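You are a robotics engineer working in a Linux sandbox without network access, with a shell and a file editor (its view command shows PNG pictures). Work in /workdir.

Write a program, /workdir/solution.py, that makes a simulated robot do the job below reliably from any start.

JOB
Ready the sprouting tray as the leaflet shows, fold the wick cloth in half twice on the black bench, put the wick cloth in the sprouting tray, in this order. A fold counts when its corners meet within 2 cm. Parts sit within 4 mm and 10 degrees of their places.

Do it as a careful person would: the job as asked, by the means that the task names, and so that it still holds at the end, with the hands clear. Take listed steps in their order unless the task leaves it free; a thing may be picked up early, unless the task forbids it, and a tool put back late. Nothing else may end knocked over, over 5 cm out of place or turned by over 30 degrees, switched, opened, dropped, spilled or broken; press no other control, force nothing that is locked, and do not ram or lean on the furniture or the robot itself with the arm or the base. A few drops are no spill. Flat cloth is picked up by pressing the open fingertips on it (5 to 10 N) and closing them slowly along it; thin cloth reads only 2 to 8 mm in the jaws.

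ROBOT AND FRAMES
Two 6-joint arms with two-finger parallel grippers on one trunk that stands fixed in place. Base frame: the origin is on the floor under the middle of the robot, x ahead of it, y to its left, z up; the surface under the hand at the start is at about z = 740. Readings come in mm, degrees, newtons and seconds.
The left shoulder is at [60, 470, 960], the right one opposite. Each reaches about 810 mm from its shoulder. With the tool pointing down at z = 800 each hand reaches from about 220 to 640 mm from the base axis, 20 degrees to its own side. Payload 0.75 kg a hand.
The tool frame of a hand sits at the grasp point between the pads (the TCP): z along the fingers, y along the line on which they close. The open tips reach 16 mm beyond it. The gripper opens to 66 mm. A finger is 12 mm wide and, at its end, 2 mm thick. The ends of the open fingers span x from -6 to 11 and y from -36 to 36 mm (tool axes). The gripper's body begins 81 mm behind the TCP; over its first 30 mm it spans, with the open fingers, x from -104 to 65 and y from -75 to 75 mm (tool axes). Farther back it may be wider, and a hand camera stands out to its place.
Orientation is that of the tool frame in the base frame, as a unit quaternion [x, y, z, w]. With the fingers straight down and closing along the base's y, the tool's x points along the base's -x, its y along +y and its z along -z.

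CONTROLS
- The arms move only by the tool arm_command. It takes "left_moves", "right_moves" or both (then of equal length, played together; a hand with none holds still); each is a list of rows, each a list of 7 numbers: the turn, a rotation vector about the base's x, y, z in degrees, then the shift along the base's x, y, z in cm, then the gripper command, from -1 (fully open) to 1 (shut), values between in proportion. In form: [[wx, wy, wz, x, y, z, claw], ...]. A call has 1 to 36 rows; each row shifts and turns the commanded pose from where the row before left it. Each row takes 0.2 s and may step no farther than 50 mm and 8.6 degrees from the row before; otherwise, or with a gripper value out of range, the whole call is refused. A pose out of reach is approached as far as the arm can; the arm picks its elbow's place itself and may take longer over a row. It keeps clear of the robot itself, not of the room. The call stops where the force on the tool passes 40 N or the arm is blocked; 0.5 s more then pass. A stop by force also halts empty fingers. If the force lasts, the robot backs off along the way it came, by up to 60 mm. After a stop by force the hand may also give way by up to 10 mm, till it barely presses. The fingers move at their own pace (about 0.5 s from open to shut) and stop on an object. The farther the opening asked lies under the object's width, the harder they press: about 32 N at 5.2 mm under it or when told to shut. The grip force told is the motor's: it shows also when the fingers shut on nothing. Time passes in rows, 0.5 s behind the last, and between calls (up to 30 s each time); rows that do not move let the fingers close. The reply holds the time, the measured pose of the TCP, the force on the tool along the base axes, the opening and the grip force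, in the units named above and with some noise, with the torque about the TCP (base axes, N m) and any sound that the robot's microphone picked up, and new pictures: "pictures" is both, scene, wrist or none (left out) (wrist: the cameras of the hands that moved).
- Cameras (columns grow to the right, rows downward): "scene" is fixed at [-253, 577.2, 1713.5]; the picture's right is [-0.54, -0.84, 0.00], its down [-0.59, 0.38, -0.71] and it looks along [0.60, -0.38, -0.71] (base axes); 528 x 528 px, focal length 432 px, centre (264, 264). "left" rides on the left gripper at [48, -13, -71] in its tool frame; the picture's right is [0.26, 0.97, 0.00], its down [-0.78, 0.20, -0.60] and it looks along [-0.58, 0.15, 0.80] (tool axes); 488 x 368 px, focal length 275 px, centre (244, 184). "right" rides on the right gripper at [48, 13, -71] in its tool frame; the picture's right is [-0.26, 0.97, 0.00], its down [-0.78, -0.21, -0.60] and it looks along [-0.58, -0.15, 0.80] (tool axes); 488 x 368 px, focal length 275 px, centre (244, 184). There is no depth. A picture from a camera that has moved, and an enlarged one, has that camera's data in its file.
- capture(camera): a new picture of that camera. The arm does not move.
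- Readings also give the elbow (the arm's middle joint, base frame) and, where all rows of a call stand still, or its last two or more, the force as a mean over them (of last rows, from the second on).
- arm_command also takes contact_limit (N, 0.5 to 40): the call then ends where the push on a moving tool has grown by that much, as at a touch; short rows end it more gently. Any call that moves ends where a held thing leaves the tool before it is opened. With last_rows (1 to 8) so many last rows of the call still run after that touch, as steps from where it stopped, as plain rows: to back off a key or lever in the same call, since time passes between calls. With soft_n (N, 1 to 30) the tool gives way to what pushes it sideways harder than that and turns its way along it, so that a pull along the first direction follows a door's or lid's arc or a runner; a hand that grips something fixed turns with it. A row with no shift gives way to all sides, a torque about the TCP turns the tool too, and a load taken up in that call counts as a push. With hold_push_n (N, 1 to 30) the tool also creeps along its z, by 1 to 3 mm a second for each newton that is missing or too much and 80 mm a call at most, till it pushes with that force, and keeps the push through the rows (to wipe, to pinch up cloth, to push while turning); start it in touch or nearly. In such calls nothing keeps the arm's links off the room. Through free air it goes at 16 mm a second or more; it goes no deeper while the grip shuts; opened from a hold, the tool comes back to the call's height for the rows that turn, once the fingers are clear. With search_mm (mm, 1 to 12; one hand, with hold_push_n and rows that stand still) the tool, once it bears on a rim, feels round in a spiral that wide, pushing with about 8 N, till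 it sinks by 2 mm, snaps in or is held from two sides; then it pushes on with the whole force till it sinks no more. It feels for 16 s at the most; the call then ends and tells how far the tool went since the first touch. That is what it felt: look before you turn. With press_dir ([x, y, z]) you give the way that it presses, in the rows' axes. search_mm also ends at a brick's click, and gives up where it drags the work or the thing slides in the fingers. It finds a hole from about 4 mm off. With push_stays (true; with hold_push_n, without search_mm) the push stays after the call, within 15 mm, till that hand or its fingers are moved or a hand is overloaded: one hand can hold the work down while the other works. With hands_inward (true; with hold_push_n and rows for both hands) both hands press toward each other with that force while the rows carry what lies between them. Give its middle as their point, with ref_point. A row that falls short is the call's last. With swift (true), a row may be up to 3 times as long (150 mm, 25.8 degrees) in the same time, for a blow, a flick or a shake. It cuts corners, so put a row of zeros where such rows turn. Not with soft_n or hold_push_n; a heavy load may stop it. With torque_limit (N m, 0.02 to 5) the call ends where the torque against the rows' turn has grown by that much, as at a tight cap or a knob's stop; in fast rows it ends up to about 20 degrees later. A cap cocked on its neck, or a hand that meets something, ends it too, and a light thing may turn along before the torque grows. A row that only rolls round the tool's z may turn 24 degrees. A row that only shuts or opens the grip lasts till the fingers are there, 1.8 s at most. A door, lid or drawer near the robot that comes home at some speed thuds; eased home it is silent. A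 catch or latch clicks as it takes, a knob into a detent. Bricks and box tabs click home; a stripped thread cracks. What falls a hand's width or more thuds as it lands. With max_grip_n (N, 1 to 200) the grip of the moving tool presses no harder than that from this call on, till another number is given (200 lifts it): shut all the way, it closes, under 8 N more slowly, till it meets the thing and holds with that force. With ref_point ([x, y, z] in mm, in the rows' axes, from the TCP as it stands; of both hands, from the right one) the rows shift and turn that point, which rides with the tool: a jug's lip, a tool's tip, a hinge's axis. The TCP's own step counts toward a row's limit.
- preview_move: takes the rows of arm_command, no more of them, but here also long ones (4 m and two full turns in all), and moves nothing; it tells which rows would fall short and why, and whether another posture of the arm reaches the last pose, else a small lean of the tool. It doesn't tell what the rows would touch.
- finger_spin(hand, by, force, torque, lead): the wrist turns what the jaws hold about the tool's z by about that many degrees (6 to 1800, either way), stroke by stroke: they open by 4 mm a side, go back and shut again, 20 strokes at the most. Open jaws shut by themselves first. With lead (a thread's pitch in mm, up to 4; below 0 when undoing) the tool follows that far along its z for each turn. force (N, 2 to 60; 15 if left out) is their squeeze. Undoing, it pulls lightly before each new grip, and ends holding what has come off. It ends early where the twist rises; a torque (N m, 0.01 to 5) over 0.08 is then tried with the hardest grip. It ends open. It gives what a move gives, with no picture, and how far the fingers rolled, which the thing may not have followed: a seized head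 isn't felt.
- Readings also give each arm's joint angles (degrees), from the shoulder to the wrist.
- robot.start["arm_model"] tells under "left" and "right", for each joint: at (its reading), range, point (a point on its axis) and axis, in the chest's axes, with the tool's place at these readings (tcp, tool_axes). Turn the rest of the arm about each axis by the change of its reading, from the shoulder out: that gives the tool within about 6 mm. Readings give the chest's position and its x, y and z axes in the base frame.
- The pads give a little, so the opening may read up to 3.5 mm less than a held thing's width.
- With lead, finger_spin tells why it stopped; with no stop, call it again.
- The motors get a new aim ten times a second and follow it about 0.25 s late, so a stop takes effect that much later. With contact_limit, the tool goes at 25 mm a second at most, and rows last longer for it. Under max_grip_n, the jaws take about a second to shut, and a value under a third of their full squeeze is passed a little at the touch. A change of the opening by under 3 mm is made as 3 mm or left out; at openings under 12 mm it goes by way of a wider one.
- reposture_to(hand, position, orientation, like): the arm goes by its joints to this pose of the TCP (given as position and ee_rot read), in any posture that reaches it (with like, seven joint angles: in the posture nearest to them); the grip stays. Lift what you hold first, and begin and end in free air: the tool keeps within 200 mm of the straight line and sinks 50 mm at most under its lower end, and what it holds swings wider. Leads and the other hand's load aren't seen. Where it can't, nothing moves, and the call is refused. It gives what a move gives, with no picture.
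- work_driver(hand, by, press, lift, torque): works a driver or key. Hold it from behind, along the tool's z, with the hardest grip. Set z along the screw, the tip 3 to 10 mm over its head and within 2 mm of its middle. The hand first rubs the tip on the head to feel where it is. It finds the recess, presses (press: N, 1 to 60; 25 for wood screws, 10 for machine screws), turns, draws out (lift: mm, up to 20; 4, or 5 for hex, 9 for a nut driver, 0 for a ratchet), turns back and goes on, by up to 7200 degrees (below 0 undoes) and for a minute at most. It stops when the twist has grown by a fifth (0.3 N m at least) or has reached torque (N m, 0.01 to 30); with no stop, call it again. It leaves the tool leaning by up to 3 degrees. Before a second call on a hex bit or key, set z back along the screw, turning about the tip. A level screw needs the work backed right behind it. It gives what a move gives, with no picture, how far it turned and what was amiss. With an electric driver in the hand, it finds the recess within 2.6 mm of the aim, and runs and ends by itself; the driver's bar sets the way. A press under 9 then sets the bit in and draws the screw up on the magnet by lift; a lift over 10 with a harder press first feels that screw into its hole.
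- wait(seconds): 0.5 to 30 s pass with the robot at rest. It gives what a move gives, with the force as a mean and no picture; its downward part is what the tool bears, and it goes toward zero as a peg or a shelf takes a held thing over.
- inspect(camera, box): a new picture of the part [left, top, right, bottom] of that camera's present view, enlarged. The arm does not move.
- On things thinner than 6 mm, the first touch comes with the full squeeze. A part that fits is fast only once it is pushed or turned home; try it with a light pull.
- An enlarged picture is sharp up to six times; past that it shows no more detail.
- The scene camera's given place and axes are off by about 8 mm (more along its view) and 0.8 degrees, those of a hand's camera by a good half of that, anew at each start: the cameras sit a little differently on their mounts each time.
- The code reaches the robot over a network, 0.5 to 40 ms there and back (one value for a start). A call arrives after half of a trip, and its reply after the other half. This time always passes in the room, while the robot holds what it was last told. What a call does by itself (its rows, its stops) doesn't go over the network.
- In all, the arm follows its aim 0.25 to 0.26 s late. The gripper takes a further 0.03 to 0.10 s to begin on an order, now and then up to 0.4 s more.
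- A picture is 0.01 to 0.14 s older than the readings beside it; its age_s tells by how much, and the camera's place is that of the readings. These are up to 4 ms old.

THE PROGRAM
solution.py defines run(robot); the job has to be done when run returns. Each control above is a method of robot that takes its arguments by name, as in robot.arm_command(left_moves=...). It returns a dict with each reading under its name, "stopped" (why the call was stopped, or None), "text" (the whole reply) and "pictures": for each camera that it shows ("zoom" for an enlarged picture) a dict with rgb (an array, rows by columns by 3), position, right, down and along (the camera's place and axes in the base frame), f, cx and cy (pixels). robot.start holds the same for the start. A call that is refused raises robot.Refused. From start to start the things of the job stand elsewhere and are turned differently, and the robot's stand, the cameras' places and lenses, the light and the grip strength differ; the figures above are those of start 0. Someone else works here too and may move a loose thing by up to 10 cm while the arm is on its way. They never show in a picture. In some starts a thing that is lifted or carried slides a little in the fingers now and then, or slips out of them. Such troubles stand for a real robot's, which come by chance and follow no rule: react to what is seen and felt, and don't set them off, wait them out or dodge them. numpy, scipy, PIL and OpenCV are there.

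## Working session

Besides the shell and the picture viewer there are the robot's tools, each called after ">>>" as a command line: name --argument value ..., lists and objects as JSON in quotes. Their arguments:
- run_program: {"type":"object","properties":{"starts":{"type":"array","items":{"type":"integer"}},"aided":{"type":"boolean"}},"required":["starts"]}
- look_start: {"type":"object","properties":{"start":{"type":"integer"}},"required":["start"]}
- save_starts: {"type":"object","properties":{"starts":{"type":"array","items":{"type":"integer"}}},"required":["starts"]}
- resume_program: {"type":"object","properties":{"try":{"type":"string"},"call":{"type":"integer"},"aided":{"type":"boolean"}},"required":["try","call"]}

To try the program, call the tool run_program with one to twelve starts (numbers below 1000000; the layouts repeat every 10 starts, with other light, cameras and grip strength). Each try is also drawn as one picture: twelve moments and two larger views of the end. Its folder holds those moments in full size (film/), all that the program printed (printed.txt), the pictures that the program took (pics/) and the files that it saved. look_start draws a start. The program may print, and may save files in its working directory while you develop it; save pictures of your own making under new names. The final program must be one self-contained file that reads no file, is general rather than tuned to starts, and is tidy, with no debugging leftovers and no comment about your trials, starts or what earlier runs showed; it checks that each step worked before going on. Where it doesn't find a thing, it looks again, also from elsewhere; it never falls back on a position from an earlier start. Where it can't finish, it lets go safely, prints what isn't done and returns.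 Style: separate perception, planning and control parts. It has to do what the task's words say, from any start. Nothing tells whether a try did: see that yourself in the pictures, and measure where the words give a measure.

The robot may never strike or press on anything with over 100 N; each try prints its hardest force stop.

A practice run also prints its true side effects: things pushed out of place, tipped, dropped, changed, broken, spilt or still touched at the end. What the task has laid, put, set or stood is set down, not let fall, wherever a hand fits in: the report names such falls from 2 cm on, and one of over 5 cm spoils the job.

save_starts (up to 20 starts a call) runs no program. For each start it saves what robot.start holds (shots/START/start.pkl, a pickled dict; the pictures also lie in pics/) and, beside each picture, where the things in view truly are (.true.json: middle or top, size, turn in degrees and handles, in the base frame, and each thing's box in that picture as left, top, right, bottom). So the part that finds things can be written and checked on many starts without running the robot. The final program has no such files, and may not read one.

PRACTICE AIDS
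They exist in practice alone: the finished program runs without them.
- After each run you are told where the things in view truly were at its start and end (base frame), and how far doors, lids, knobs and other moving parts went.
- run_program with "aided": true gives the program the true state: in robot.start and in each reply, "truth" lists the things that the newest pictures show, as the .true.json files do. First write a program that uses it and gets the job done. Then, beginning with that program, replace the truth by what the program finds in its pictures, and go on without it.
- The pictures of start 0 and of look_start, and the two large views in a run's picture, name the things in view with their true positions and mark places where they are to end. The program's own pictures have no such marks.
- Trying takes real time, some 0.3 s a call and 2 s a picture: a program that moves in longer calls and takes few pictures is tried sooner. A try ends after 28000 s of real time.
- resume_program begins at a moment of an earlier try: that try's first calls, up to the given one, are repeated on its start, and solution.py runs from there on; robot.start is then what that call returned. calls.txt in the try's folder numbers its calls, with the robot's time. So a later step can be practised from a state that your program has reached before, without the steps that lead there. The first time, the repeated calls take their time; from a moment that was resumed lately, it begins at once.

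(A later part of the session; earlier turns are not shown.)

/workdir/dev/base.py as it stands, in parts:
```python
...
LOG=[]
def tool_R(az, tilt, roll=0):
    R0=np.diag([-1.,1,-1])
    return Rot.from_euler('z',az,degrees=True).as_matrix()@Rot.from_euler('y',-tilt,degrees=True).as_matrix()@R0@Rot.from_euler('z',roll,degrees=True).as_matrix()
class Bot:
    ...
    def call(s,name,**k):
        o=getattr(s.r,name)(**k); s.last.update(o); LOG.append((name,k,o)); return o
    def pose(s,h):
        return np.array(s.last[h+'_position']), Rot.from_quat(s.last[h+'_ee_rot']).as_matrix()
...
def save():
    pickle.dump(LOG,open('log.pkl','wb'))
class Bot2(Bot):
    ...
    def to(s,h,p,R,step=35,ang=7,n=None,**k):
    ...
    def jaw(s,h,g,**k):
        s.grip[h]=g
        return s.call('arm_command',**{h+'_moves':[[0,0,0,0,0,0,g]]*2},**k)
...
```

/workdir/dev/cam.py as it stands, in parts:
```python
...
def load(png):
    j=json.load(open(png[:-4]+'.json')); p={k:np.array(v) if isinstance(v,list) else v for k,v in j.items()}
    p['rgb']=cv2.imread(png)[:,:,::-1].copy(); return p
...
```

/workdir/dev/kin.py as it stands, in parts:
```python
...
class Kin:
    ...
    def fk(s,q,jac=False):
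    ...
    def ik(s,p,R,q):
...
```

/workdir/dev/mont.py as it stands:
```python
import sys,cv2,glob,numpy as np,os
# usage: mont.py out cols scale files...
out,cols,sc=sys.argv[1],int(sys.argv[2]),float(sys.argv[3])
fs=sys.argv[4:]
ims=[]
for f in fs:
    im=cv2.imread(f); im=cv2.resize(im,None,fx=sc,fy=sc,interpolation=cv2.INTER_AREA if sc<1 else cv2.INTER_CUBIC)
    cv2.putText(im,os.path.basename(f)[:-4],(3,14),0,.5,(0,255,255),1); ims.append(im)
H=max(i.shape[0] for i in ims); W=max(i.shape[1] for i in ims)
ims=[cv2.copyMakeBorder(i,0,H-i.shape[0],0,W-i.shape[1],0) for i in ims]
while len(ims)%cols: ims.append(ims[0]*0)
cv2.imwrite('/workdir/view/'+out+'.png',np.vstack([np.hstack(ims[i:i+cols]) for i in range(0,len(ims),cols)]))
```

View /workdir/view/a.png

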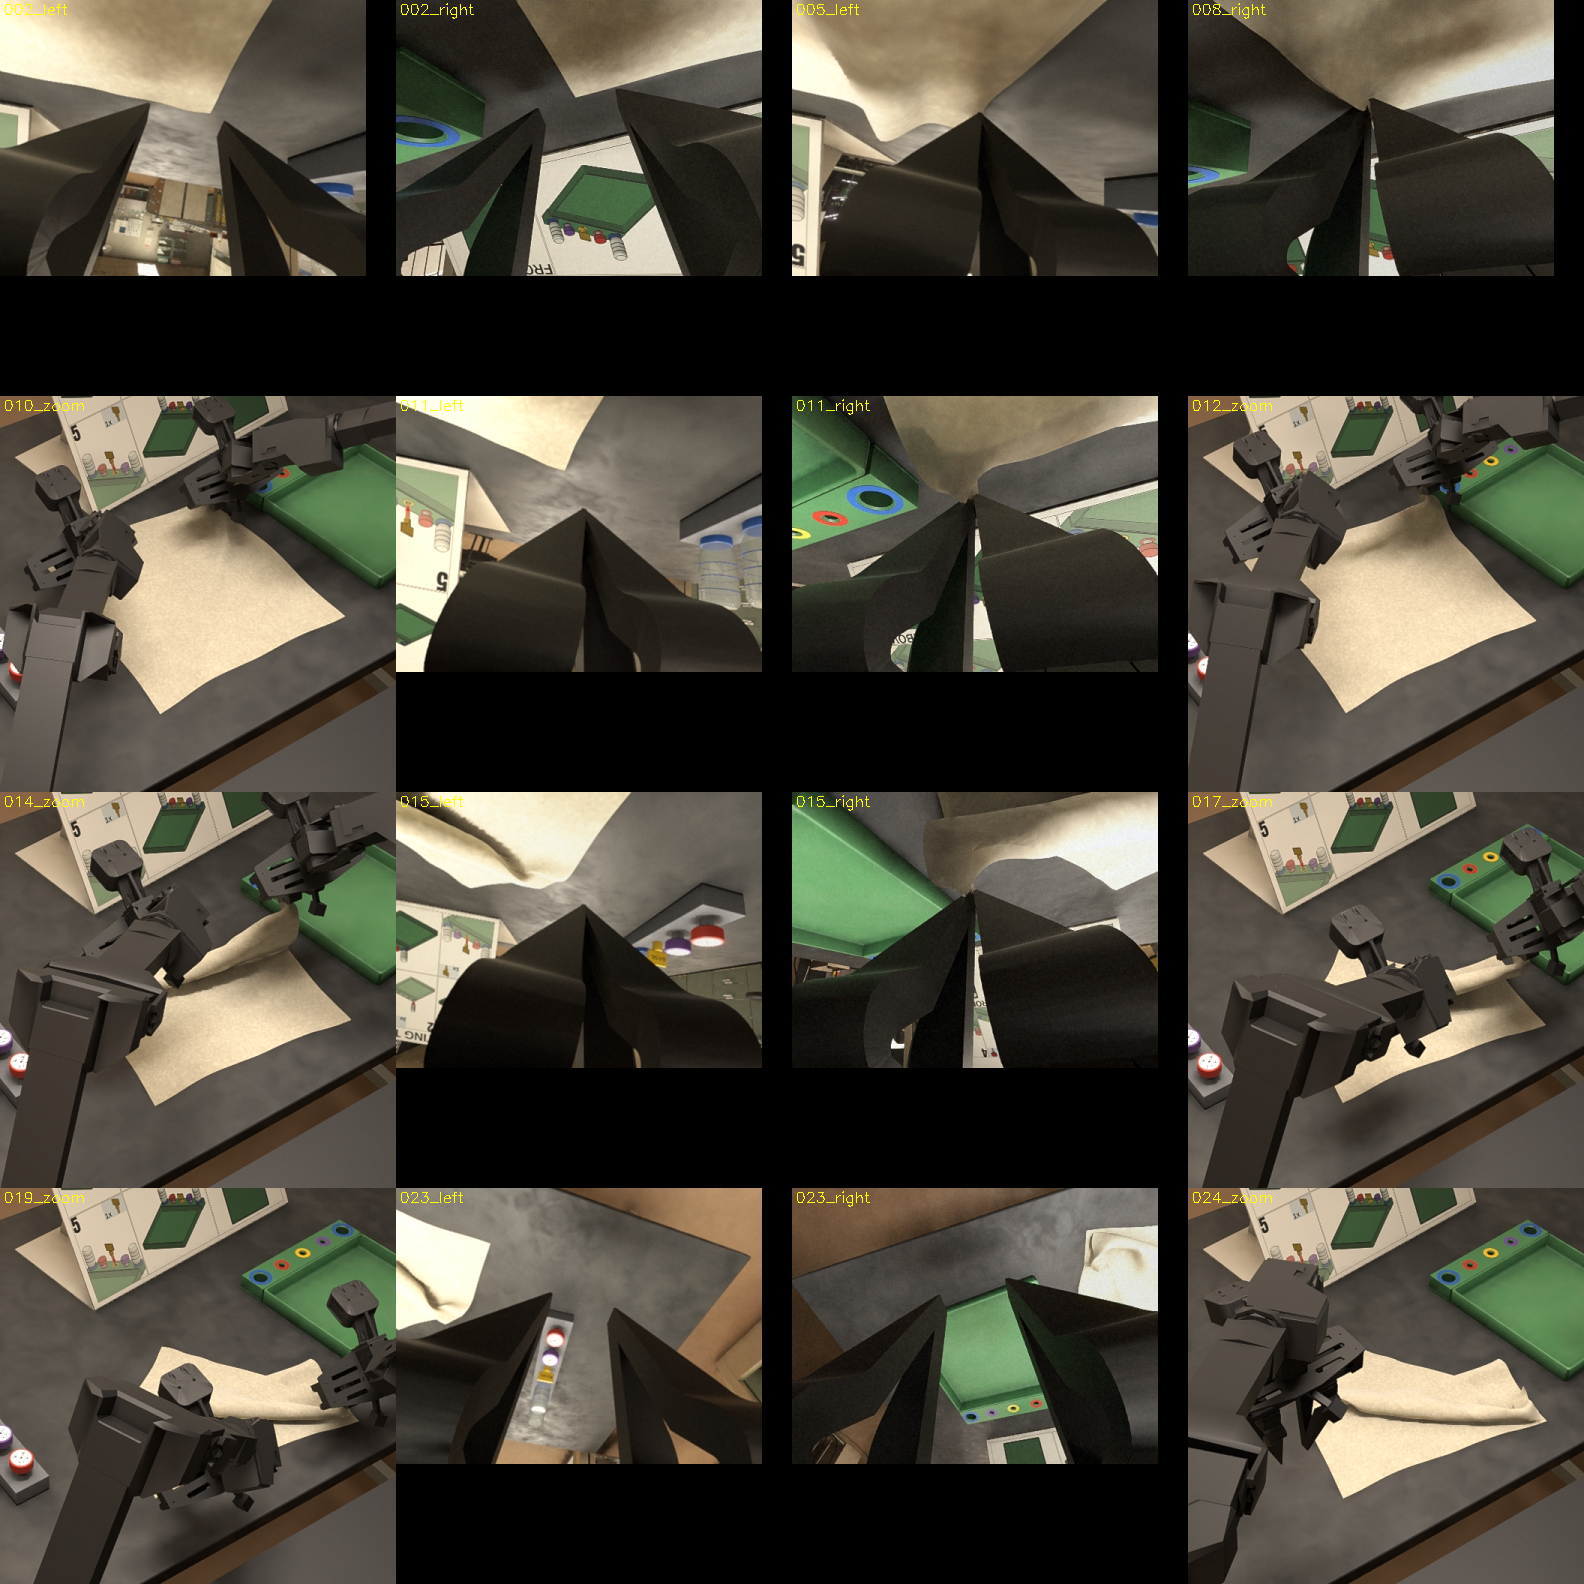

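```bash
cd /workdir; cat > dev/a5.py <<'EOF'
import pickle,sys; from kin import *
np.set_printoptions(precision=2, suppress=True, linewidth=200)
for h in('right','left'):
  A=[]
  for run in ('003_start1','004_start0'):
    L=pickle.load(open('../runs/'+run+'/log.pkl','rb'))
    st=L[0][2]; K=Kin(st,h)
    pc,Rc=K.fk(K.q0); qc=K.q0; qp=K.q0
    for n,k,o in L[1:]:
        if n!='arm_command' or h+'_moves' not in k: continue
        for r in k.get(h+'_moves',[]):
            pc=pc+10*np.array(r[3:6]); Rc=rv(np.radians(r[:3]))@Rc
        q=np.array(o[h+'_joint angles'])[K.J]
        p,R,J=K.fk(q,True)
        qc,e=K.ik(pc,Rc,q)
        tau=J[:3].T@np.array(o[h+'_ft_force'])/1000+J[3:].T@np.array(o[h+'_wrist_torque'])
        if e<.01: A.append(np.r_[q,qc-q,tau,q-qp])
        qp=q
  A=np.array(A)
  for j in range(6):
    c=np.polyfit(A[:,6+j],A[:,12+j],1); print(h,j,c,np.std(np.polyval(c,A[:,6+j])-A[:,12+j]).round(2))
    for s in(1,-1):
        m=A[:,18+j]*s>.4; print('   ',s,m.sum(),'dq %.2f +- %.2f tau %.2f +- %.2f'%(A[m,6+j].mean(),A[m,6+j].std(),A[m,12+j].mean(),A[m,12+j].std()))
  if h=='right': print(A[20:,[1,2,4,7,8,10,13,14,16,19,20,22]])
EOF
cd dev; python3 a5.py
```

```text
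right 0 [-0.83 -0.06] 0.37
    1 12 dq 0.26 +- 0.16 tau -0.31 +- 0.32
    -1 12 dq -0.12 +- 0.24 tau 0.17 +- 0.31
right 1 [-0.07  0.48] 0.83
    1 15 dq 0.46 +- 0.32 tau 0.64 +- 0.90
    -1 11 dq -0.84 +- 0.39 tau 0.57 +- 0.34
right 2 [-2.14 -0.82] 1.57
    1 13 dq 0.01 +- 0.32 tau -2.23 +- 0.50
    -1 15 dq -1.45 +- 0.69 tau 3.07 +- 0.54
right 3 [ 0.01 -0.  ] 0.16
    1 13 dq -0.37 +- 0.71 tau 0.15 +- 0.10
    -1 13 dq -0.64 +- 0.96 tau -0.08 +- 0.16
right 4 [ 1.18 -0.02] 1.23
    1 13 dq 0.81 +- 0.53 tau 1.81 +- 0.64
    -1 16 dq -0.09 +- 0.42 tau -0.77 +- 1.24
right 5 [-0.02  0.02] 0.07
    1 12 dq 0.59 +- 0.82 tau -0.06 +- 0.06
    -1 14 dq -0.01 +- 0.79 tau 0.08 +- 0.03
[[ 42.2   61.1   71.8   -0.27  -0.06  -0.47   1.44   3.82   2.68  36.66 -38.95  -3.71]
 [ 12.9  119.3   28.6   -0.64   0.17  -0.64   0.36  -2.28  -1.04 -29.3   58.2  -43.2 ]
 [ 20.9  108.    19.4    0.57  -1.63   0.61   0.5    2.56   1.27   8.   -11.3   -9.2 ]
 [ 39.4   63.5   80.7    0.64  -1.94   1.03   1.31   3.42   2.36  18.5  -44.5   61.3 ]
 [ 32.    79.2   56.6   -1.78   0.57  -0.8    0.23  -3.14  -2.34  -7.4   15.7  -24.1 ]
 [ 34.6   66.5   79.1    0.57  -1.79   1.06   0.88   3.4    2.43   2.6  -12.7   22.5 ]
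 [ 34.6   68.    68.3   -1.08  -0.83   0.83  -0.42  -3.19  -2.41   0.     1.5  -10.8 ]
 [ 18.1  106.9   36.1   -1.03  -0.08   0.33   0.24  -2.35  -1.38 -16.5   38.9  -32.2 ]
 [ 25.2   93.1   42.6    0.84  -2.44   1.59   0.58   3.01   1.74   7.1  -13.8    6.5 ]
 [ 14.9  119.2   16.5   -0.75   0.08  -0.24   0.61  -1.78  -0.97 -10.3   26.1  -26.1 ]
 [ 37.7   66.8   67.9    0.99  -2.85   1.64   1.21   3.37   2.33  22.8  -52.4   51.4 ]
 [ 10.8  122.5   18.1   -0.5    0.03  -0.32   0.44  -1.7   -0.85 -26.9   55.7  -49.8 ]
 [ 24.3   97.2   39.2    0.49  -1.43   0.45   0.7    3.02   1.62  13.5  -25.3   21.1 ]
 [ 40.8   61.3   81.3   -0.09  -0.54  -0.42   0.54   3.21   2.58  16.5  -35.9   42.1 ]
 [ 24.6   98.9   31.    -0.94  -0.05  -0.19   0.73  -2.22  -1.35 -16.2   37.6  -50.3 ]
 [ 28.7   77.6   71.1    0.36  -0.93   0.26   1.01   3.44   2.17   4.1  -21.3   40.1 ]
 [ 23.1   90.    47.5   -1.08   0.1   -0.1    0.25  -2.64  -1.81  -5.6   12.4  -23.6 ]
 [ 30.3   69.9   80.4    0.72  -1.74   1.2    1.31   3.29   2.04   7.2  -20.1   32.9 ]
 [ 18.7  108.5   21.2   -1.1    0.22  -0.3    0.86  -2.07  -1.19 -11.6   38.6  -59.2 ]
 [ 12.6  125.6   10.4   -0.33  -0.04  -0.38   0.59  -2.36  -0.86  -6.1   17.1  -10.8 ]
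 [ 29.4   78.1   59.2    0.19  -1.36   0.67   1.22   3.42   2.09  16.8  -47.5   48.8 ]
 [  9.2  115.7   32.1   -0.66   0.11  -0.06   0.48  -2.09  -1.2  -20.2   37.6  -27.1 ]
 [  4.1  104.7   72.1   -0.48  -0.89   0.48   1.44   1.44   0.14  -5.1  -11.    40.  ]
 [  4.1  104.6   72.4   -0.48  -0.79   0.18   1.64   1.35  -0.08   0.    -0.1    0.3 ]
 [  4.   104.6   72.4   -0.38  -0.79   0.18   1.16   0.38  -0.26  -0.1    0.     0.  ]
 [  4.   104.3   72.7   -0.38  -0.49  -0.12   1.39   1.72   0.31   0.    -0.3    0.3 ]
 [  4.   104.3   72.7   -0.38  -0.49  -0.12   1.27   1.58   0.3    0.     0.     0.  ]]
left 0 [-0.61  0.12] 0.38
    1 5 dq 0.34 +- 0.10 tau -0.13 +- 0.48
    -1 4 dq 0.32 +- 0.12 tau 0.04 +- 0.31
left 1 [-0.31  0.3 ] 0.44
    1 3 dq 0.53 +- 0.11 tau 0.64 +- 0.23
    -1 6 dq -0.24 +- 0.35 tau 0.21 +- 0.54
left 2 [0.89 0.49] 1.91
    1 8 dq -1.63 +- 1.00 tau -1.69 +- 1.62
    -1 1 dq -1.32 +- 0.00 tau 2.97 +- 0.00
left 3 [-0.14  0.03] 0.12
    1 6 dq -0.50 +- 0.60 tau 0.11 +- 0.12
    -1 3 dq -0.10 +- 0.89 tau -0.01 +- 0.21
left 4 [-0.94  0.2 ] 1.1
    1 3 dq 1.61 +- 0.90 tau -0.65 +- 1.75
    -1 7 dq 0.52 +- 1.01 tau -0.67 +- 1.59
left 5 [ 0.01 -0.02] 0.06
    1 5 dq 1.23 +- 0.52 tau -0.06 +- 0.02
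    -1 5 dq 1.06 +- 0.94 tau 0.04 +- 0.04
```

```bash
cd /workdir; cat > dev/a5.py <<'EOF'
import pickle,sys; from kin import *
np.set_printoptions(precision=2, suppress=True, linewidth=200)
h=sys.argv[2]
L=pickle.load(open('../runs/'+sys.argv[1]+'/log.pkl','rb'))
st=L[0][2]; K=Kin(st,h)
pc,Rc=K.fk(K.q0); qc=K.q0; qp=K.q0; tp=0
for n,k,o in L[1:]:
    t=o.get('time_s',tp); dt=t-tp; tp=t
    if n!='arm_command' or h+'_moves' not in k: continue
    for r in k.get(h+'_moves',[]):
        pc=pc+10*np.array(r[3:6]); Rc=rv(np.radians(r[:3]))@Rc
    q=np.array(o[h+'_joint angles'])[K.J]
    p,R,J=K.fk(q,True)
    qc,e=K.ik(pc,Rc,q)
    print(len(k[h+'_moves']),'%.1f'%dt,(q-qp).round(0),qc-q,pc-p,o[h+'_ft_force'],o[h+'_wrist_torque'])
    qp=q
EOF
cd dev; python3 a5.py 004_start0 right
```

```text
7 2.0 [-11.  37. -39.   2.  -4. -54.] [-0.02 -0.27 -0.06 -0.91 -0.47 -0.12] [ 2.85 -2.68  2.98] [-13.7, -2.1, -0.6] [-0.05, -0.09, -0.09]
5 1.8 [-14. -29.  58.  39. -43. -32.] [-0.12 -0.64  0.17 -0.46 -0.64  0.44] [ 1.32 -2.83  3.86] [8.4, 0.4, -2.4] [0.08, 0.11, 0.0]
5 1.5 [ 12.   8. -11. -33.  -9.  68.] [ 0.19  0.57 -1.63 -1.28  0.61  1.17] [7.03 1.62 3.39] [-7.2, -2.4, 0.7] [-0.03, 0.11, 0.04]
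7 1.9 [  1.  18. -44.  -9.  61. -17.] [ 0.38  0.64 -1.94 -0.78  1.03 -0.27] [4.36 1.56 3.98] [-11.8, -2.1, -0.9] [0.1, 0.0, -0.1]
5 1.6 [ -3.  -7.  16.  11. -24. -31.] [ 0.06 -1.78  0.57 -0.73 -0.8   0.14] [ 2.03 -1.59 13.59] [13.0, 2.1, -2.1] [-0.02, 0.14, -0.08]
12 3.0 [  8.   3. -13. -11.  22.  90.] [ 0.05  0.57 -1.79  0.43  1.06  0.1 ] [3.21 2.83 4.14] [-12.0, -4.0, -0.8] [0.05, -0.08, 0.07]
4 1.3 [ -6.   0.   2.   2. -11. -30.] [-0.23 -1.08 -0.83  0.24  0.83 -0.84] [ 1.92 -1.11 14.53] [12.5, 2.9, -0.2] [-0.05, 0.1, -0.05]
4 1.3 [ -3. -16.  39.  10. -32. -31.] [-0.1  -1.03 -0.08 -0.77  0.33  0.39] [ 1.15 -2.05  8.16] [8.4, 1.7, -2.1] [0.05, 0.07, -0.03]
5 1.6 [ 11.   7. -14. -30.   6.  60.] [ 0.13  0.84 -2.44  0.56  1.59 -0.63] [6.59 3.36 4.59] [-9.1, -3.3, 0.3] [0.03, -0.02, 0.07]
3 1.1 [ -2. -10.  26.   8. -26.  -9.] [-0.41 -0.75  0.08  1.59 -0.24 -1.98] [ 1.68 -1.14  5.7 ] [6.5, 3.7, -3.0] [0.01, 0.05, -0.03]
5 1.6 [ -4.  23. -52.  12.  51. -37.] [-0.12  0.99 -2.85 -0.81  1.64 -0.02] [ 7.06 -2.43  5.52] [-11.3, -1.8, -0.6] [0.07, 0.07, -0.13]
4 1.3 [  3. -27.  56. -18. -50.  12.] [ 0.27 -0.5   0.03 -1.64 -0.32  1.34] [1.76 1.14 4.46] [6.5, 1.1, -2.4] [0.01, 0.04, 0.01]
7 2.0 [  6.  14. -25. -12.  21.  60.] [ 0.04  0.49 -1.43  1.38  0.45 -0.83] [4.27 4.17 2.3 ] [-8.6, -3.4, 0.1] [-0.08, -0.05, 0.14]
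12 2.9 [ -11.   16.  -36.   28.   42. -107.] [-0.06 -0.09 -0.54 -1.1  -0.42 -0.07] [ 4.67 -3.64  3.46] [-13.2, -1.4, 0.7] [0.08, -0.06, -0.08]
6 2.0 [  3. -16.  38.  -2. -50.  29.] [ 0.52 -0.94 -0.05 -1.93 -0.19  2.24] [2.25 1.82 9.21] [10.0, -0.1, -3.0] [-0.02, 0.14, 0.07]
4 1.4 [ -2.   4. -21.   3.  40.  -8.] [ 0.07  0.36 -0.93 -1.    0.26  0.39] [ 3.77 -2.06  1.67] [-11.3, -0.7, -1.1] [-0.04, -0.09, -0.06]
4 1.3 [  5.  -6.  12.  -9. -24.  22.] [ 0.44 -1.08  0.1  -1.17 -0.1   1.21] [0.75 1.26 9.64] [10.1, 2.8, -1.4] [-0.04, 0.07, 0.04]
5 1.6 [ -1.   7. -20.   8.  33.  10.] [-0.47  0.72 -1.74  0.06  1.2   0.32] [ 3.93 -3.04  2.72] [-10.4, -2.4, -2.3] [0.0, -0.09, 0.1]
6 1.8 [ -0. -12.  39.  -8. -59.  -5.] [-0.27 -1.1   0.22 -1.64 -0.3   1.18] [ 2.15 -3.84  8.96] [8.7, 3.2, -3.2] [0.08, 0.08, -0.12]
2 1.0 [ -4.  -6.  17.  47. -11. -38.] [-0.42 -0.33 -0.04 -0.8  -0.38  1.36] [ 2.39 -4.09  3.04] [8.9, 1.5, -3.4] [0.07, 0.11, 0.01]
6 1.7 [ -1.  17. -48. -32.  49.   4.] [ 0.42  0.19 -1.36 -1.35  0.67  0.35] [3.9  0.61 5.21] [-10.4, -1.9, -1.3] [0.05, 0.0, -0.07]
5 1.6 [  9. -20.  38. -16. -27.  50.] [ 0.14 -0.66  0.11 -0.53 -0.06  0.66] [0.37 0.22 4.56] [8.2, 1.1, -2.2] [-0.05, 0.08, 0.01]
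5 1.5 [  0.  -5. -11.   9.  40. -21.] [ 0.22 -0.48 -0.89 -0.3   0.48 -0.57] [2.59 1.2  7.44] [-1.2, -0.1, -4.2] [-0.07, -0.11, -0.07]
2 0.9 [ 0.  0. -0.  0.  0.  0.] [ 0.22 -0.48 -0.79 -0.3   0.18 -0.57] [3.09 1.35 6.93] [-0.1, -0.9, -4.9] [0.0, -0.14, -0.07]
2 1.2 [ 0. -0.  0.  0.  0.  0.] [ 0.12 -0.38 -0.79 -0.3   0.18 -0.57] [3.28 0.75 6.3 ] [2.0, -0.2, -2.9] [-0.07, 0.1, -0.02]
2 1.2 [ 0.  0. -0.  0.  0. -0.] [ 0.12 -0.38 -0.49 -0.3  -0.12 -0.37] [2.8  0.6  4.81] [-1.9, -1.5, -4.2] [-0.02, -0.14, -0.07]
2 1.4 [0. 0. 0. 0. 0. 0.] [ 0.12 -0.38 -0.49 -0.3  -0.12 -0.37] [2.8  0.6  4.81] [-1.8, -1.2, -3.8] [-0.02, -0.11, -0.11]
```

```bash
cd /workdir; cat > dev/e5.py <<'EOF'
def run(robot):
    b=Bot2(robot); h='right'; K=Kin(robot.start,h)
    p=np.array([600,-380,860.]); R=tool_R(10,28)
    b.to(h,p,R)
    qc,_=K.ik(p,R,np.array(b.last[h+'_joint angles'])[K.J]); q0=qc.copy()
    for s in [.3]*5+[-.3]*10+[0,0]+[.3]*7+[-2,2,-2,2,-1,1]:
        qc=qc+s
        b.to(h,*K.fk(qc),n=1)
        q=np.array(b.last[h+'_joint angles'])[K.J]
        LOG.append(('q',{},dict(qc=qc-q0,q=q-q0,F=b.last[h+'_ft_force'])))
    save()
EOF
cat dev/kin.py dev/base.py dev/e5.py > solution.py
```

```text
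(no output)
```

>>> run_program --starts '[0,13]'

```text
start 0: the program ran to its end; ended at 24 s after 31 calls; force stops 0; side effects: none; picture: runs/007_start0/film.png
truly, at the start (base frame, mm): sprouting tray middle [499.0, -375.0, 753.0], turned -83.0 degrees; drip feeder middle [655.0, 222.0, 789.0], turned -88.0 degrees; dial thermometer middle [463.0, 215.0, 769.0], turned -88.0 degrees; name stake middle [559.0, 219.0, 774.0], turned -88.0 degrees; moisture meter middle [511.0, 217.0, 769.0], turned -88.0 degrees; drip feeder middle [607.0, 220.0, 789.0], turned -88.0 degrees; wick cloth middle [486.0, -56.0, 740.0], its own corners [[325.0, 97.0, 741.0], [333.0, -206.0, 741.0], [637.0, -203.0, 741.0], [629.0, 99.0, 741.0]], 100% lying open; black bench top [615.0, -95.0, 740.0], turned -90.0 degrees; sprouting tray top [477.0, -378.0, 744.0], turned -83.0 degrees; leaflet middle [811.0, -233.0, 873.0], turned -82.0 degrees
truly, at the end (base frame, mm): sprouting tray middle [499.0, -375.0, 753.0], turned -83.0 degrees; drip feeder middle [655.0, 222.0, 789.0], turned -88.0 degrees; dial thermometer middle [463.0, 215.0, 769.0], turned -88.0 degrees; name stake middle [559.0, 219.0, 774.0], turned -88.0 degrees; moisture meter middle [511.0, 217.0, 769.0], turned -88.0 degrees; drip feeder middle [607.0, 220.0, 789.0], turned -88.0 degrees; wick cloth middle [486.0, -56.0, 740.0], its own corners [[325.0, 97.0, 741.0], [333.0, -206.0, 741.0], [637.0, -203.0, 741.0], [629.0, 99.0, 741.0]], 100% lying open; black bench top [615.0, -95.0, 740.0], turned -90.0 degrees; sprouting tray top [477.0, -378.0, 744.0], turned -83.0 degrees; leaflet middle [811.0, -233.0, 873.0], turned -82.0 degrees

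start 13: the program ran to its end; ended at 25 s after 31 calls; force stops 0; side effects: none; picture: runs/007_start13/film.png
truly, at the start (base frame, mm): sprouting tray middle [488.0, -394.0, 753.0], turned -87.0 degrees; drip feeder middle [664.0, 218.0, 789.0], turned -105.0 degrees; dial thermometer middle [479.0, 269.0, 769.0], turned -105.0 degrees; name stake middle [571.0, 244.0, 774.0], turned -105.0 degrees; moisture meter middle [525.0, 256.0, 769.0], turned -105.0 degrees; drip feeder middle [618.0, 231.0, 789.0], turned -105.0 degrees; wick cloth middle [486.0, -56.0, 740.0], its own corners [[325.0, 97.0, 741.0], [333.0, -206.0, 741.0], [637.0, -203.0, 741.0], [629.0, 99.0, 741.0]], 100% lying open; black bench top [615.0, -95.0, 740.0], turned -90.0 degrees; sprouting tray top [466.0, -395.0, 744.0], turned -87.0 degrees; leaflet middle [820.0, -319.0, 873.0], turned -84.0 degrees
truly, at the end (base frame, mm): sprouting tray middle [488.0, -394.0, 753.0], turned -87.0 degrees; drip feeder middle [664.0, 218.0, 789.0], turned -105.0 degrees; dial thermometer middle [479.0, 269.0, 769.0], turned -105.0 degrees; name stake middle [571.0, 244.0, 774.0], turned -105.0 degrees; moisture meter middle [525.0, 256.0, 769.0], turned -105.0 degrees; drip feeder middle [618.0, 231.0, 789.0], turned -105.0 degrees; wick cloth middle [486.0, -56.0, 740.0], its own corners [[325.0, 97.0, 741.0], [333.0, -206.0, 741.0], [637.0, -203.0, 741.0], [629.0, 99.0, 741.0]], 100% lying open; black bench top [615.0, -95.0, 740.0], turned -90.0 degrees; sprouting tray top [466.0, -395.0, 744.0], turned -87.0 degrees; leaflet middle [820.0, -319.0, 873.0], turned -84.0 degrees
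```

```bash
cd /workdir; python3 -c "
import pickle,numpy as np
np.set_printoptions(precision=2, suppress=True, linewidth=200,formatter={'float':lambda x:'%5.2f'%x})
A=[[x[2] for x in pickle.load(open(f'runs/007_start{s}/log.pkl','rb')) if x[0]=='q'] for s in (0,13)]
for a,b in zip(*A): print('%5.1f'%a['qc'][0],a['qc']-a['q'],b['qc']-b['q'],a['F'])
"
```

```text
  0.3 [ 0.06 -0.09  0.09 -0.90  0.26  0.66] [ 0.35  0.81 -1.01 -0.80  0.85  0.86] [-2.9, -0.1, 3.0]
  0.6 [ 0.36  0.21 -0.31 -1.00  0.76  0.96] [ 0.45  0.81 -0.91 -0.20  1.05  0.56] [2.6, 0.3, 2.6]
  0.9 [ 0.36  0.31 -0.21 -0.70  0.46  0.96] [ 0.45  0.71 -0.91 -0.20  0.65  0.46] [1.9, 0.2, 2.4]
  1.2 [ 0.46  0.41 -0.51 -1.10  0.76  1.26] [ 0.55  0.71 -0.71 -0.50  0.65  0.66] [1.9, 1.1, 3.8]
  1.5 [ 0.46  0.21 -0.21 -0.70  0.66  1.06] [ 0.55  0.61 -0.51 -0.20  0.45  0.56] [0.6, -1.0, 2.6]
  1.2 [ 0.16 -0.09 -0.71 -1.10  0.16  0.76] [ 0.25  0.21 -0.81 -0.80  0.05  0.96] [-4.0, -1.0, 0.4]
  0.9 [-0.14 -0.39 -1.01 -1.30  0.06  0.56] [-0.05 -0.09 -1.11 -0.90  0.25  0.86] [-4.2, 0.0, -0.3]
  0.6 [-0.14 -0.69 -1.01 -1.10 -0.14  0.46] [-0.15 -0.39 -1.31 -0.60  0.35  0.46] [-4.7, 0.0, -1.5]
  0.3 [-0.14 -0.89 -1.21 -1.00  0.26  0.46] [-0.35 -0.69 -1.41 -0.80  0.65  0.56] [-2.6, -1.1, -3.4]
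  0.0 [ 0.06 -1.19 -1.01 -1.40  0.06  1.46] [-0.35 -0.89 -1.31 -0.60  0.55  0.56] [-1.8, 0.6, -4.1]
 -0.3 [-0.04 -1.19 -1.31 -1.40  0.56  1.26] [-0.25 -1.09 -1.41 -0.60  0.75  0.26] [1.6, 0.4, -3.3]
 -0.6 [-0.04 -1.19 -1.11 -1.50  0.06  1.16] [-0.15 -1.09 -1.21 -1.00  0.65  0.76] [-1.0, 1.6, -5.5]
 -0.9 [ 0.06 -1.19 -1.21 -1.50  0.26  1.36] [-0.15 -1.19 -1.01 -0.90  0.25  0.66] [0.5, 0.7, -4.5]
 -1.2 [-0.14 -1.19 -1.21 -1.10 -0.04  1.06] [ 0.05 -1.09 -1.01 -1.20  0.25  1.26] [-0.1, 0.4, -4.5]
 -1.5 [-0.04 -1.29 -1.11 -1.40  0.16  1.36] [ 0.05 -1.19 -1.01 -1.20  0.25  1.26] [-1.0, 1.2, -4.6]
 -1.5 [-0.04 -1.29 -1.01 -1.40  0.16  1.36] [ 0.05 -1.19 -0.91 -1.00  0.25  1.06] [-0.3, 0.6, -4.6]
 -1.5 [-0.04 -1.29 -1.01 -1.40  0.16  1.36] [ 0.05 -1.19 -0.91 -1.00  0.25  1.06] [1.3, 1.4, -4.6]
 -1.2 [ 0.26 -0.99 -0.71 -1.40  0.46  1.66] [ 0.35 -0.79 -0.61 -0.70  0.65  0.86] [1.8, -0.5, -2.3]
 -0.9 [ 0.56 -0.69 -0.41 -1.20  0.76  1.26] [ 0.65 -0.49 -0.51 -1.20  0.65  1.16] [7.8, -0.1, -1.4]
 -0.6 [ 0.46 -0.39 -0.21 -0.80  0.66  1.16] [ 0.45 -0.19 -0.41 -0.70  0.25  1.06] [5.0, 0.5, -1.0]
 -0.3 [ 0.46 -0.09 -0.11 -0.80  0.46  1.06] [ 0.55  0.11 -0.31 -0.80  0.35  0.96] [4.0, -0.6, 0.6]
  0.0 [ 0.56  0.21 -0.01 -1.00  0.36  1.26] [ 0.45  0.41 -0.11 -0.40  0.45  0.66] [1.5, -0.6, 2.7]
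  0.3 [ 0.56  0.41 -0.51 -1.30  0.66  1.56] [ 0.55  0.61 -0.61 -0.70  0.75  0.86] [1.0, 0.1, 3.5]
  0.6 [ 0.46  0.31 -0.41 -0.80  0.66  1.26] [ 0.45  0.41 -0.61 -0.20  0.35  0.36] [2.5, -0.1, 3.2]
 -1.4 [-0.44 -1.19 -1.11 -0.80 -0.14  0.06] [-0.25 -0.99 -1.01 -0.90 -0.05  0.26] [1.2, -0.3, -4.4]
  0.6 [ 0.36  0.51 -0.21 -1.10  0.56  1.56] [-0.05  0.61 -0.91 -0.40  1.15  0.46] [0.9, -0.6, 2.7]
 -1.4 [-0.04 -1.29 -1.21 -1.30  0.26  0.66] [-0.15 -0.89 -1.41 -0.40  0.35 -0.14] [-0.8, 0.9, -4.1]
  0.6 [ 0.46  0.61 -0.61 -1.00  0.96  1.66] [-0.15  0.51 -0.41  0.40  0.75 -0.14] [0.5, 0.7, 2.5]
 -0.4 [-0.04 -0.49 -1.31 -0.90  0.06  0.46] [-0.35 -0.69 -1.41 -0.60  0.35  0.36] [-4.0, -0.8, -1.5]
  0.6 [ 0.66  0.41 -0.51 -1.20  0.66  1.46] [ 0.05  0.41 -0.61 -0.10  0.75 -0.04] [2.5, 0.2, 1.8]
```

```bash
cd /workdir; cat > dev/e5.py <<'EOF'
def run(robot):
    b=Bot2(robot); h='right'; K=Kin(robot.start,h)
    p=np.array([600,-380,860.]); R=tool_R(10,28)
    b.to(h,p,R)
    qc,_=K.ik(p,R,np.array(b.last[h+'_joint angles'])[K.J]); q0=qc.copy()
    np.set_printoptions(formatter={'float':lambda x:'%5.2f'%x})
    for m in ([0,0,0,1,1,1],):
      for s in [0,0]+[.15]*6+[-.15]*10+[0,.5,-.5,.5,-.5]:
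        qc=qc+s*np.array(m)
        b.to(h,*K.fk(qc),n=1)
        q=np.array(b.last[h+'_joint angles'])[K.J]
        print('%5.2f'%(qc-q0)[4],q-q0,b.pose(h)[0]-p,b.cmd[h][0]-p)
    save()
EOF
cat dev/kin.py dev/base.py dev/e5.py > solution.py
```

```text
(no output)
```

>>> run_program --starts '[0]'

```text
start 0: the program ran to its end; ended at 19 s after 24 calls; force stops 0; side effects: none; picture: runs/008_start0/film.png
truly, at the start (base frame, mm): sprouting tray middle [499.0, -375.0, 753.0], turned -83.0 degrees; drip feeder middle [655.0, 222.0, 789.0], turned -88.0 degrees; dial thermometer middle [463.0, 215.0, 769.0], turned -88.0 degrees; name stake middle [559.0, 219.0, 774.0], turned -88.0 degrees; moisture meter middle [511.0, 217.0, 769.0], turned -88.0 degrees; drip feeder middle [607.0, 220.0, 789.0], turned -88.0 degrees; wick cloth middle [486.0, -56.0, 740.0], its own corners [[325.0, 97.0, 741.0], [333.0, -206.0, 741.0], [637.0, -203.0, 741.0], [629.0, 99.0, 741.0]], 100% lying open; black bench top [615.0, -95.0, 740.0], turned -90.0 degrees; sprouting tray top [477.0, -378.0, 744.0], turned -83.0 degrees; leaflet middle [811.0, -233.0, 873.0], turned -82.0 degrees
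truly, at the end (base frame, mm): sprouting tray middle [499.0, -375.0, 753.0], turned -83.0 degrees; drip feeder middle [655.0, 222.0, 789.0], turned -88.0 degrees; dial thermometer middle [463.0, 215.0, 769.0], turned -88.0 degrees; name stake middle [559.0, 219.0, 774.0], turned -88.0 degrees; moisture meter middle [511.0, 217.0, 769.0], turned -88.0 degrees; drip feeder middle [607.0, 220.0, 789.0], turned -88.0 degrees; wick cloth middle [486.0, -56.0, 740.0], its own corners [[325.0, 97.0, 741.0], [333.0, -206.0, 741.0], [637.0, -203.0, 741.0], [629.0, 99.0, 741.0]], 100% lying open; black bench top [615.0, -95.0, 740.0], turned -90.0 degrees; sprouting tray top [477.0, -378.0, 744.0], turned -83.0 degrees; leaflet middle [811.0, -233.0, 873.0], turned -82.0 degrees
 0.00 [ 0.24  0.09  0.31  0.70 -0.26 -0.16] [-1.80  3.50 -2.30] [-0.00  0.00  0.00]
 0.00 [ 0.24  0.09  0.21  0.70 -0.26 -0.16] [-1.70  3.40 -2.30] [-0.00  0.00  0.00]
 0.15 [ 0.24  0.09  0.21  0.70 -0.36 -0.16] [-1.30  3.50 -2.10] [-0.50  0.19 -0.24]
 0.30 [ 0.04  0.09  0.31  1.60 -0.16 -1.06] [-1.80  3.50 -2.50] [-1.00  0.39 -0.48]
 0.45 [ 0.04  0.09  0.31  1.30  0.14 -0.86] [-2.70  2.90 -3.00] [-1.50  0.59 -0.72]
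 0.60 [ 0.04  0.09  0.31  1.70  0.14 -0.86] [-2.90  3.40 -3.10] [-2.00  0.79 -0.96]
 0.75 [ 0.04  0.19  0.31  1.70  0.14 -0.36] [-2.90  3.30 -3.20] [-2.50  0.99 -1.19]
 0.90 [ 0.04  0.19  0.41  1.70  0.14 -0.26] [-3.40  3.40 -3.90] [-3.00  1.19 -1.42]
 0.75 [ 0.04  0.19  0.41  1.70  0.14 -0.26] [-3.50  3.30 -4.00] [-2.50  0.99 -1.19]
 0.60 [ 0.04  0.19  0.41  1.50  0.14 -0.26] [-3.50  2.70 -4.20] [-2.00  0.79 -0.96]
 0.45 [ 0.04  0.19  0.41  1.40  0.44 -0.26] [-4.30  2.60 -4.70] [-1.50  0.59 -0.72]
 0.30 [ 0.04  0.19  0.41  1.30 -0.06 -0.26] [-3.20  2.10 -4.00] [-1.00  0.39 -0.48]
 0.15 [ 0.04  0.19  0.51  1.50 -0.56 -1.16] [-2.10  2.70 -3.70] [-0.50  0.19 -0.24]
 0.00 [-0.06  0.19  0.51  1.60 -0.56 -1.26] [-2.20  2.30 -3.80] [-0.00  0.00  0.00]
-0.15 [-0.06  0.19  0.51  0.60 -0.56 -1.06] [-2.00  0.60 -4.20] [ 0.50 -0.19  0.24]
-0.30 [-0.06  0.19  0.61  0.80 -0.56 -1.16] [-2.10  0.80 -4.20] [ 1.00 -0.38  0.49]
-0.45 [-0.06  0.19  0.61  0.50 -0.86 -1.16] [-1.40  0.70 -3.60] [ 1.49 -0.57  0.74]
-0.60 [-0.06  0.19  0.61  0.70 -1.06 -1.86] [-0.50  0.90 -3.20] [ 1.99 -0.75  0.99]
-0.60 [-0.06  0.19  0.61  0.70 -1.16 -1.86] [-0.50  0.90 -3.20] [ 1.99 -0.75  0.99]
-0.10 [-0.06  0.19  0.61  1.10 -0.46 -1.66] [-2.80  1.10 -4.40] [ 0.33 -0.13  0.16]
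-0.60 [-0.06  0.19  0.61  0.70 -0.96 -1.76] [-1.10  0.80 -3.60] [ 1.99 -0.75  0.99]
-0.10 [-0.06  0.19  0.61  0.90 -0.66 -1.76] [-2.10  0.90 -4.40] [ 0.33 -0.13  0.16]
-0.60 [-0.06  0.19  0.61  0.60 -0.86 -1.76] [-1.20  0.40 -4.00] [ 1.99 -0.75  0.99]
```

```bash
cd /workdir; cat > dev/e6.py <<'EOF'
def run(robot):
    b=Bot2(robot)
    for h,s in(('left',1),('right',-1)):
        R=tool_R(-s*50,-12); p=np.array([440,-55+s*55,850.])
        if h=='left': b.to('right',[400,-400,1000],tool_R(0,0))
        b.to(h,p+[0,0,120],R); b.to(h,p,R)
        for g in(-1,0):
            b.jaw(h,g,pictures='wrist')
        b.call('inspect',camera=h,box=[160,80,340,216])
        b.jaw(h,-1); b.to(h,p+[0,s*250,150],R)
    save()
EOF
cat dev/kin.py dev/base.py dev/e6.py > solution.py
```

```text
(no output)
```

>>> run_program --starts '[0,21]'

```text
start 0: the program ran to its end; ended at 21 s after 15 calls; force stops 0; side effects: none; picture: runs/009_start0/film.png
truly, at the start (base frame, mm): sprouting tray middle [499.0, -375.0, 753.0], turned -83.0 degrees; drip feeder middle [655.0, 222.0, 789.0], turned -88.0 degrees; dial thermometer middle [463.0, 215.0, 769.0], turned -88.0 degrees; name stake middle [559.0, 219.0, 774.0], turned -88.0 degrees; moisture meter middle [511.0, 217.0, 769.0], turned -88.0 degrees; drip feeder middle [607.0, 220.0, 789.0], turned -88.0 degrees; wick cloth middle [486.0, -56.0, 740.0], its own corners [[325.0, 97.0, 741.0], [333.0, -206.0, 741.0], [637.0, -203.0, 741.0], [629.0, 99.0, 741.0]], 100% lying open; black bench top [615.0, -95.0, 740.0], turned -90.0 degrees; sprouting tray top [477.0, -378.0, 744.0], turned -83.0 degrees; leaflet middle [811.0, -233.0, 873.0], turned -82.0 degrees
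truly, at the end (base frame, mm): sprouting tray middle [499.0, -375.0, 753.0], turned -83.0 degrees; drip feeder middle [655.0, 222.0, 789.0], turned -88.0 degrees; dial thermometer middle [463.0, 215.0, 769.0], turned -88.0 degrees; name stake middle [559.0, 219.0, 774.0], turned -88.0 degrees; moisture meter middle [511.0, 217.0, 769.0], turned -88.0 degrees; drip feeder middle [607.0, 220.0, 789.0], turned -88.0 degrees; wick cloth middle [486.0, -56.0, 740.0], its own corners [[325.0, 97.0, 741.0], [333.0, -206.0, 741.0], [637.0, -203.0, 741.0], [629.0, 99.0, 741.0]], 100% lying open; black bench top [615.0, -95.0, 740.0], turned -90.0 degrees; sprouting tray top [477.0, -378.0, 744.0], turned -83.0 degrees; socket block middle [559.0, 219.0, 753.0], turned -88.0 degrees; leaflet middle [811.0, -233.0, 873.0], turned -82.0 degrees

start 21: the program ran to its end; ended at 22 s after 15 calls; force stops 0; side effects: none; picture: runs/009_start21/film.png
truly, at the start (base frame, mm): sprouting tray middle [538.0, -418.0, 753.0], turned -73.0 degrees; drip feeder middle [731.0, 249.0, 789.0], turned -91.0 degrees; dial thermometer middle [540.0, 253.0, 769.0], turned -91.0 degrees; name stake middle [635.0, 251.0, 774.0], turned -91.0 degrees; moisture meter middle [588.0, 252.0, 769.0], turned -91.0 degrees; drip feeder middle [683.0, 250.0, 789.0], turned -91.0 degrees; wick cloth middle [486.0, -56.0, 740.0], its own corners [[325.0, 97.0, 741.0], [333.0, -205.0, 741.0], [637.0, -203.0, 741.0], [629.0, 100.0, 741.0]], 100% lying open; black bench top [615.0, -95.0, 740.0], turned -90.0 degrees; sprouting tray top [518.0, -424.0, 744.0], turned -73.0 degrees; leaflet middle [821.0, -281.0, 873.0], turned -89.0 degrees
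truly, at the end (base frame, mm): sprouting tray middle [538.0, -418.0, 753.0], turned -73.0 degrees; drip feeder middle [731.0, 249.0, 789.0], turned -91.0 degrees; dial thermometer middle [540.0, 253.0, 769.0], turned -91.0 degrees; name stake middle [635.0, 251.0, 774.0], turned -91.0 degrees; moisture meter middle [588.0, 252.0, 769.0], turned -91.0 degrees; drip feeder middle [683.0, 250.0, 789.0], turned -91.0 degrees; wick cloth middle [486.0, -56.0, 740.0], its own corners [[325.0, 97.0, 741.0], [333.0, -205.0, 741.0], [637.0, -203.0, 741.0], [629.0, 100.0, 741.0]], 100% lying open; black bench top [615.0, -95.0, 740.0], turned -90.0 degrees; sprouting tray top [518.0, -424.0, 744.0], turned -73.0 degrees; socket block middle [635.0, 251.0, 753.0], turned -91.0 degrees; leaflet middle [821.0, -281.0, 873.0], turned -89.0 degrees
```

```bash
cd /workdir; python3 dev/mont.py a 3 1.05 $(ls runs/009_start*/pics/*.png | grep -v /000_)
```

```text
(no output)
```

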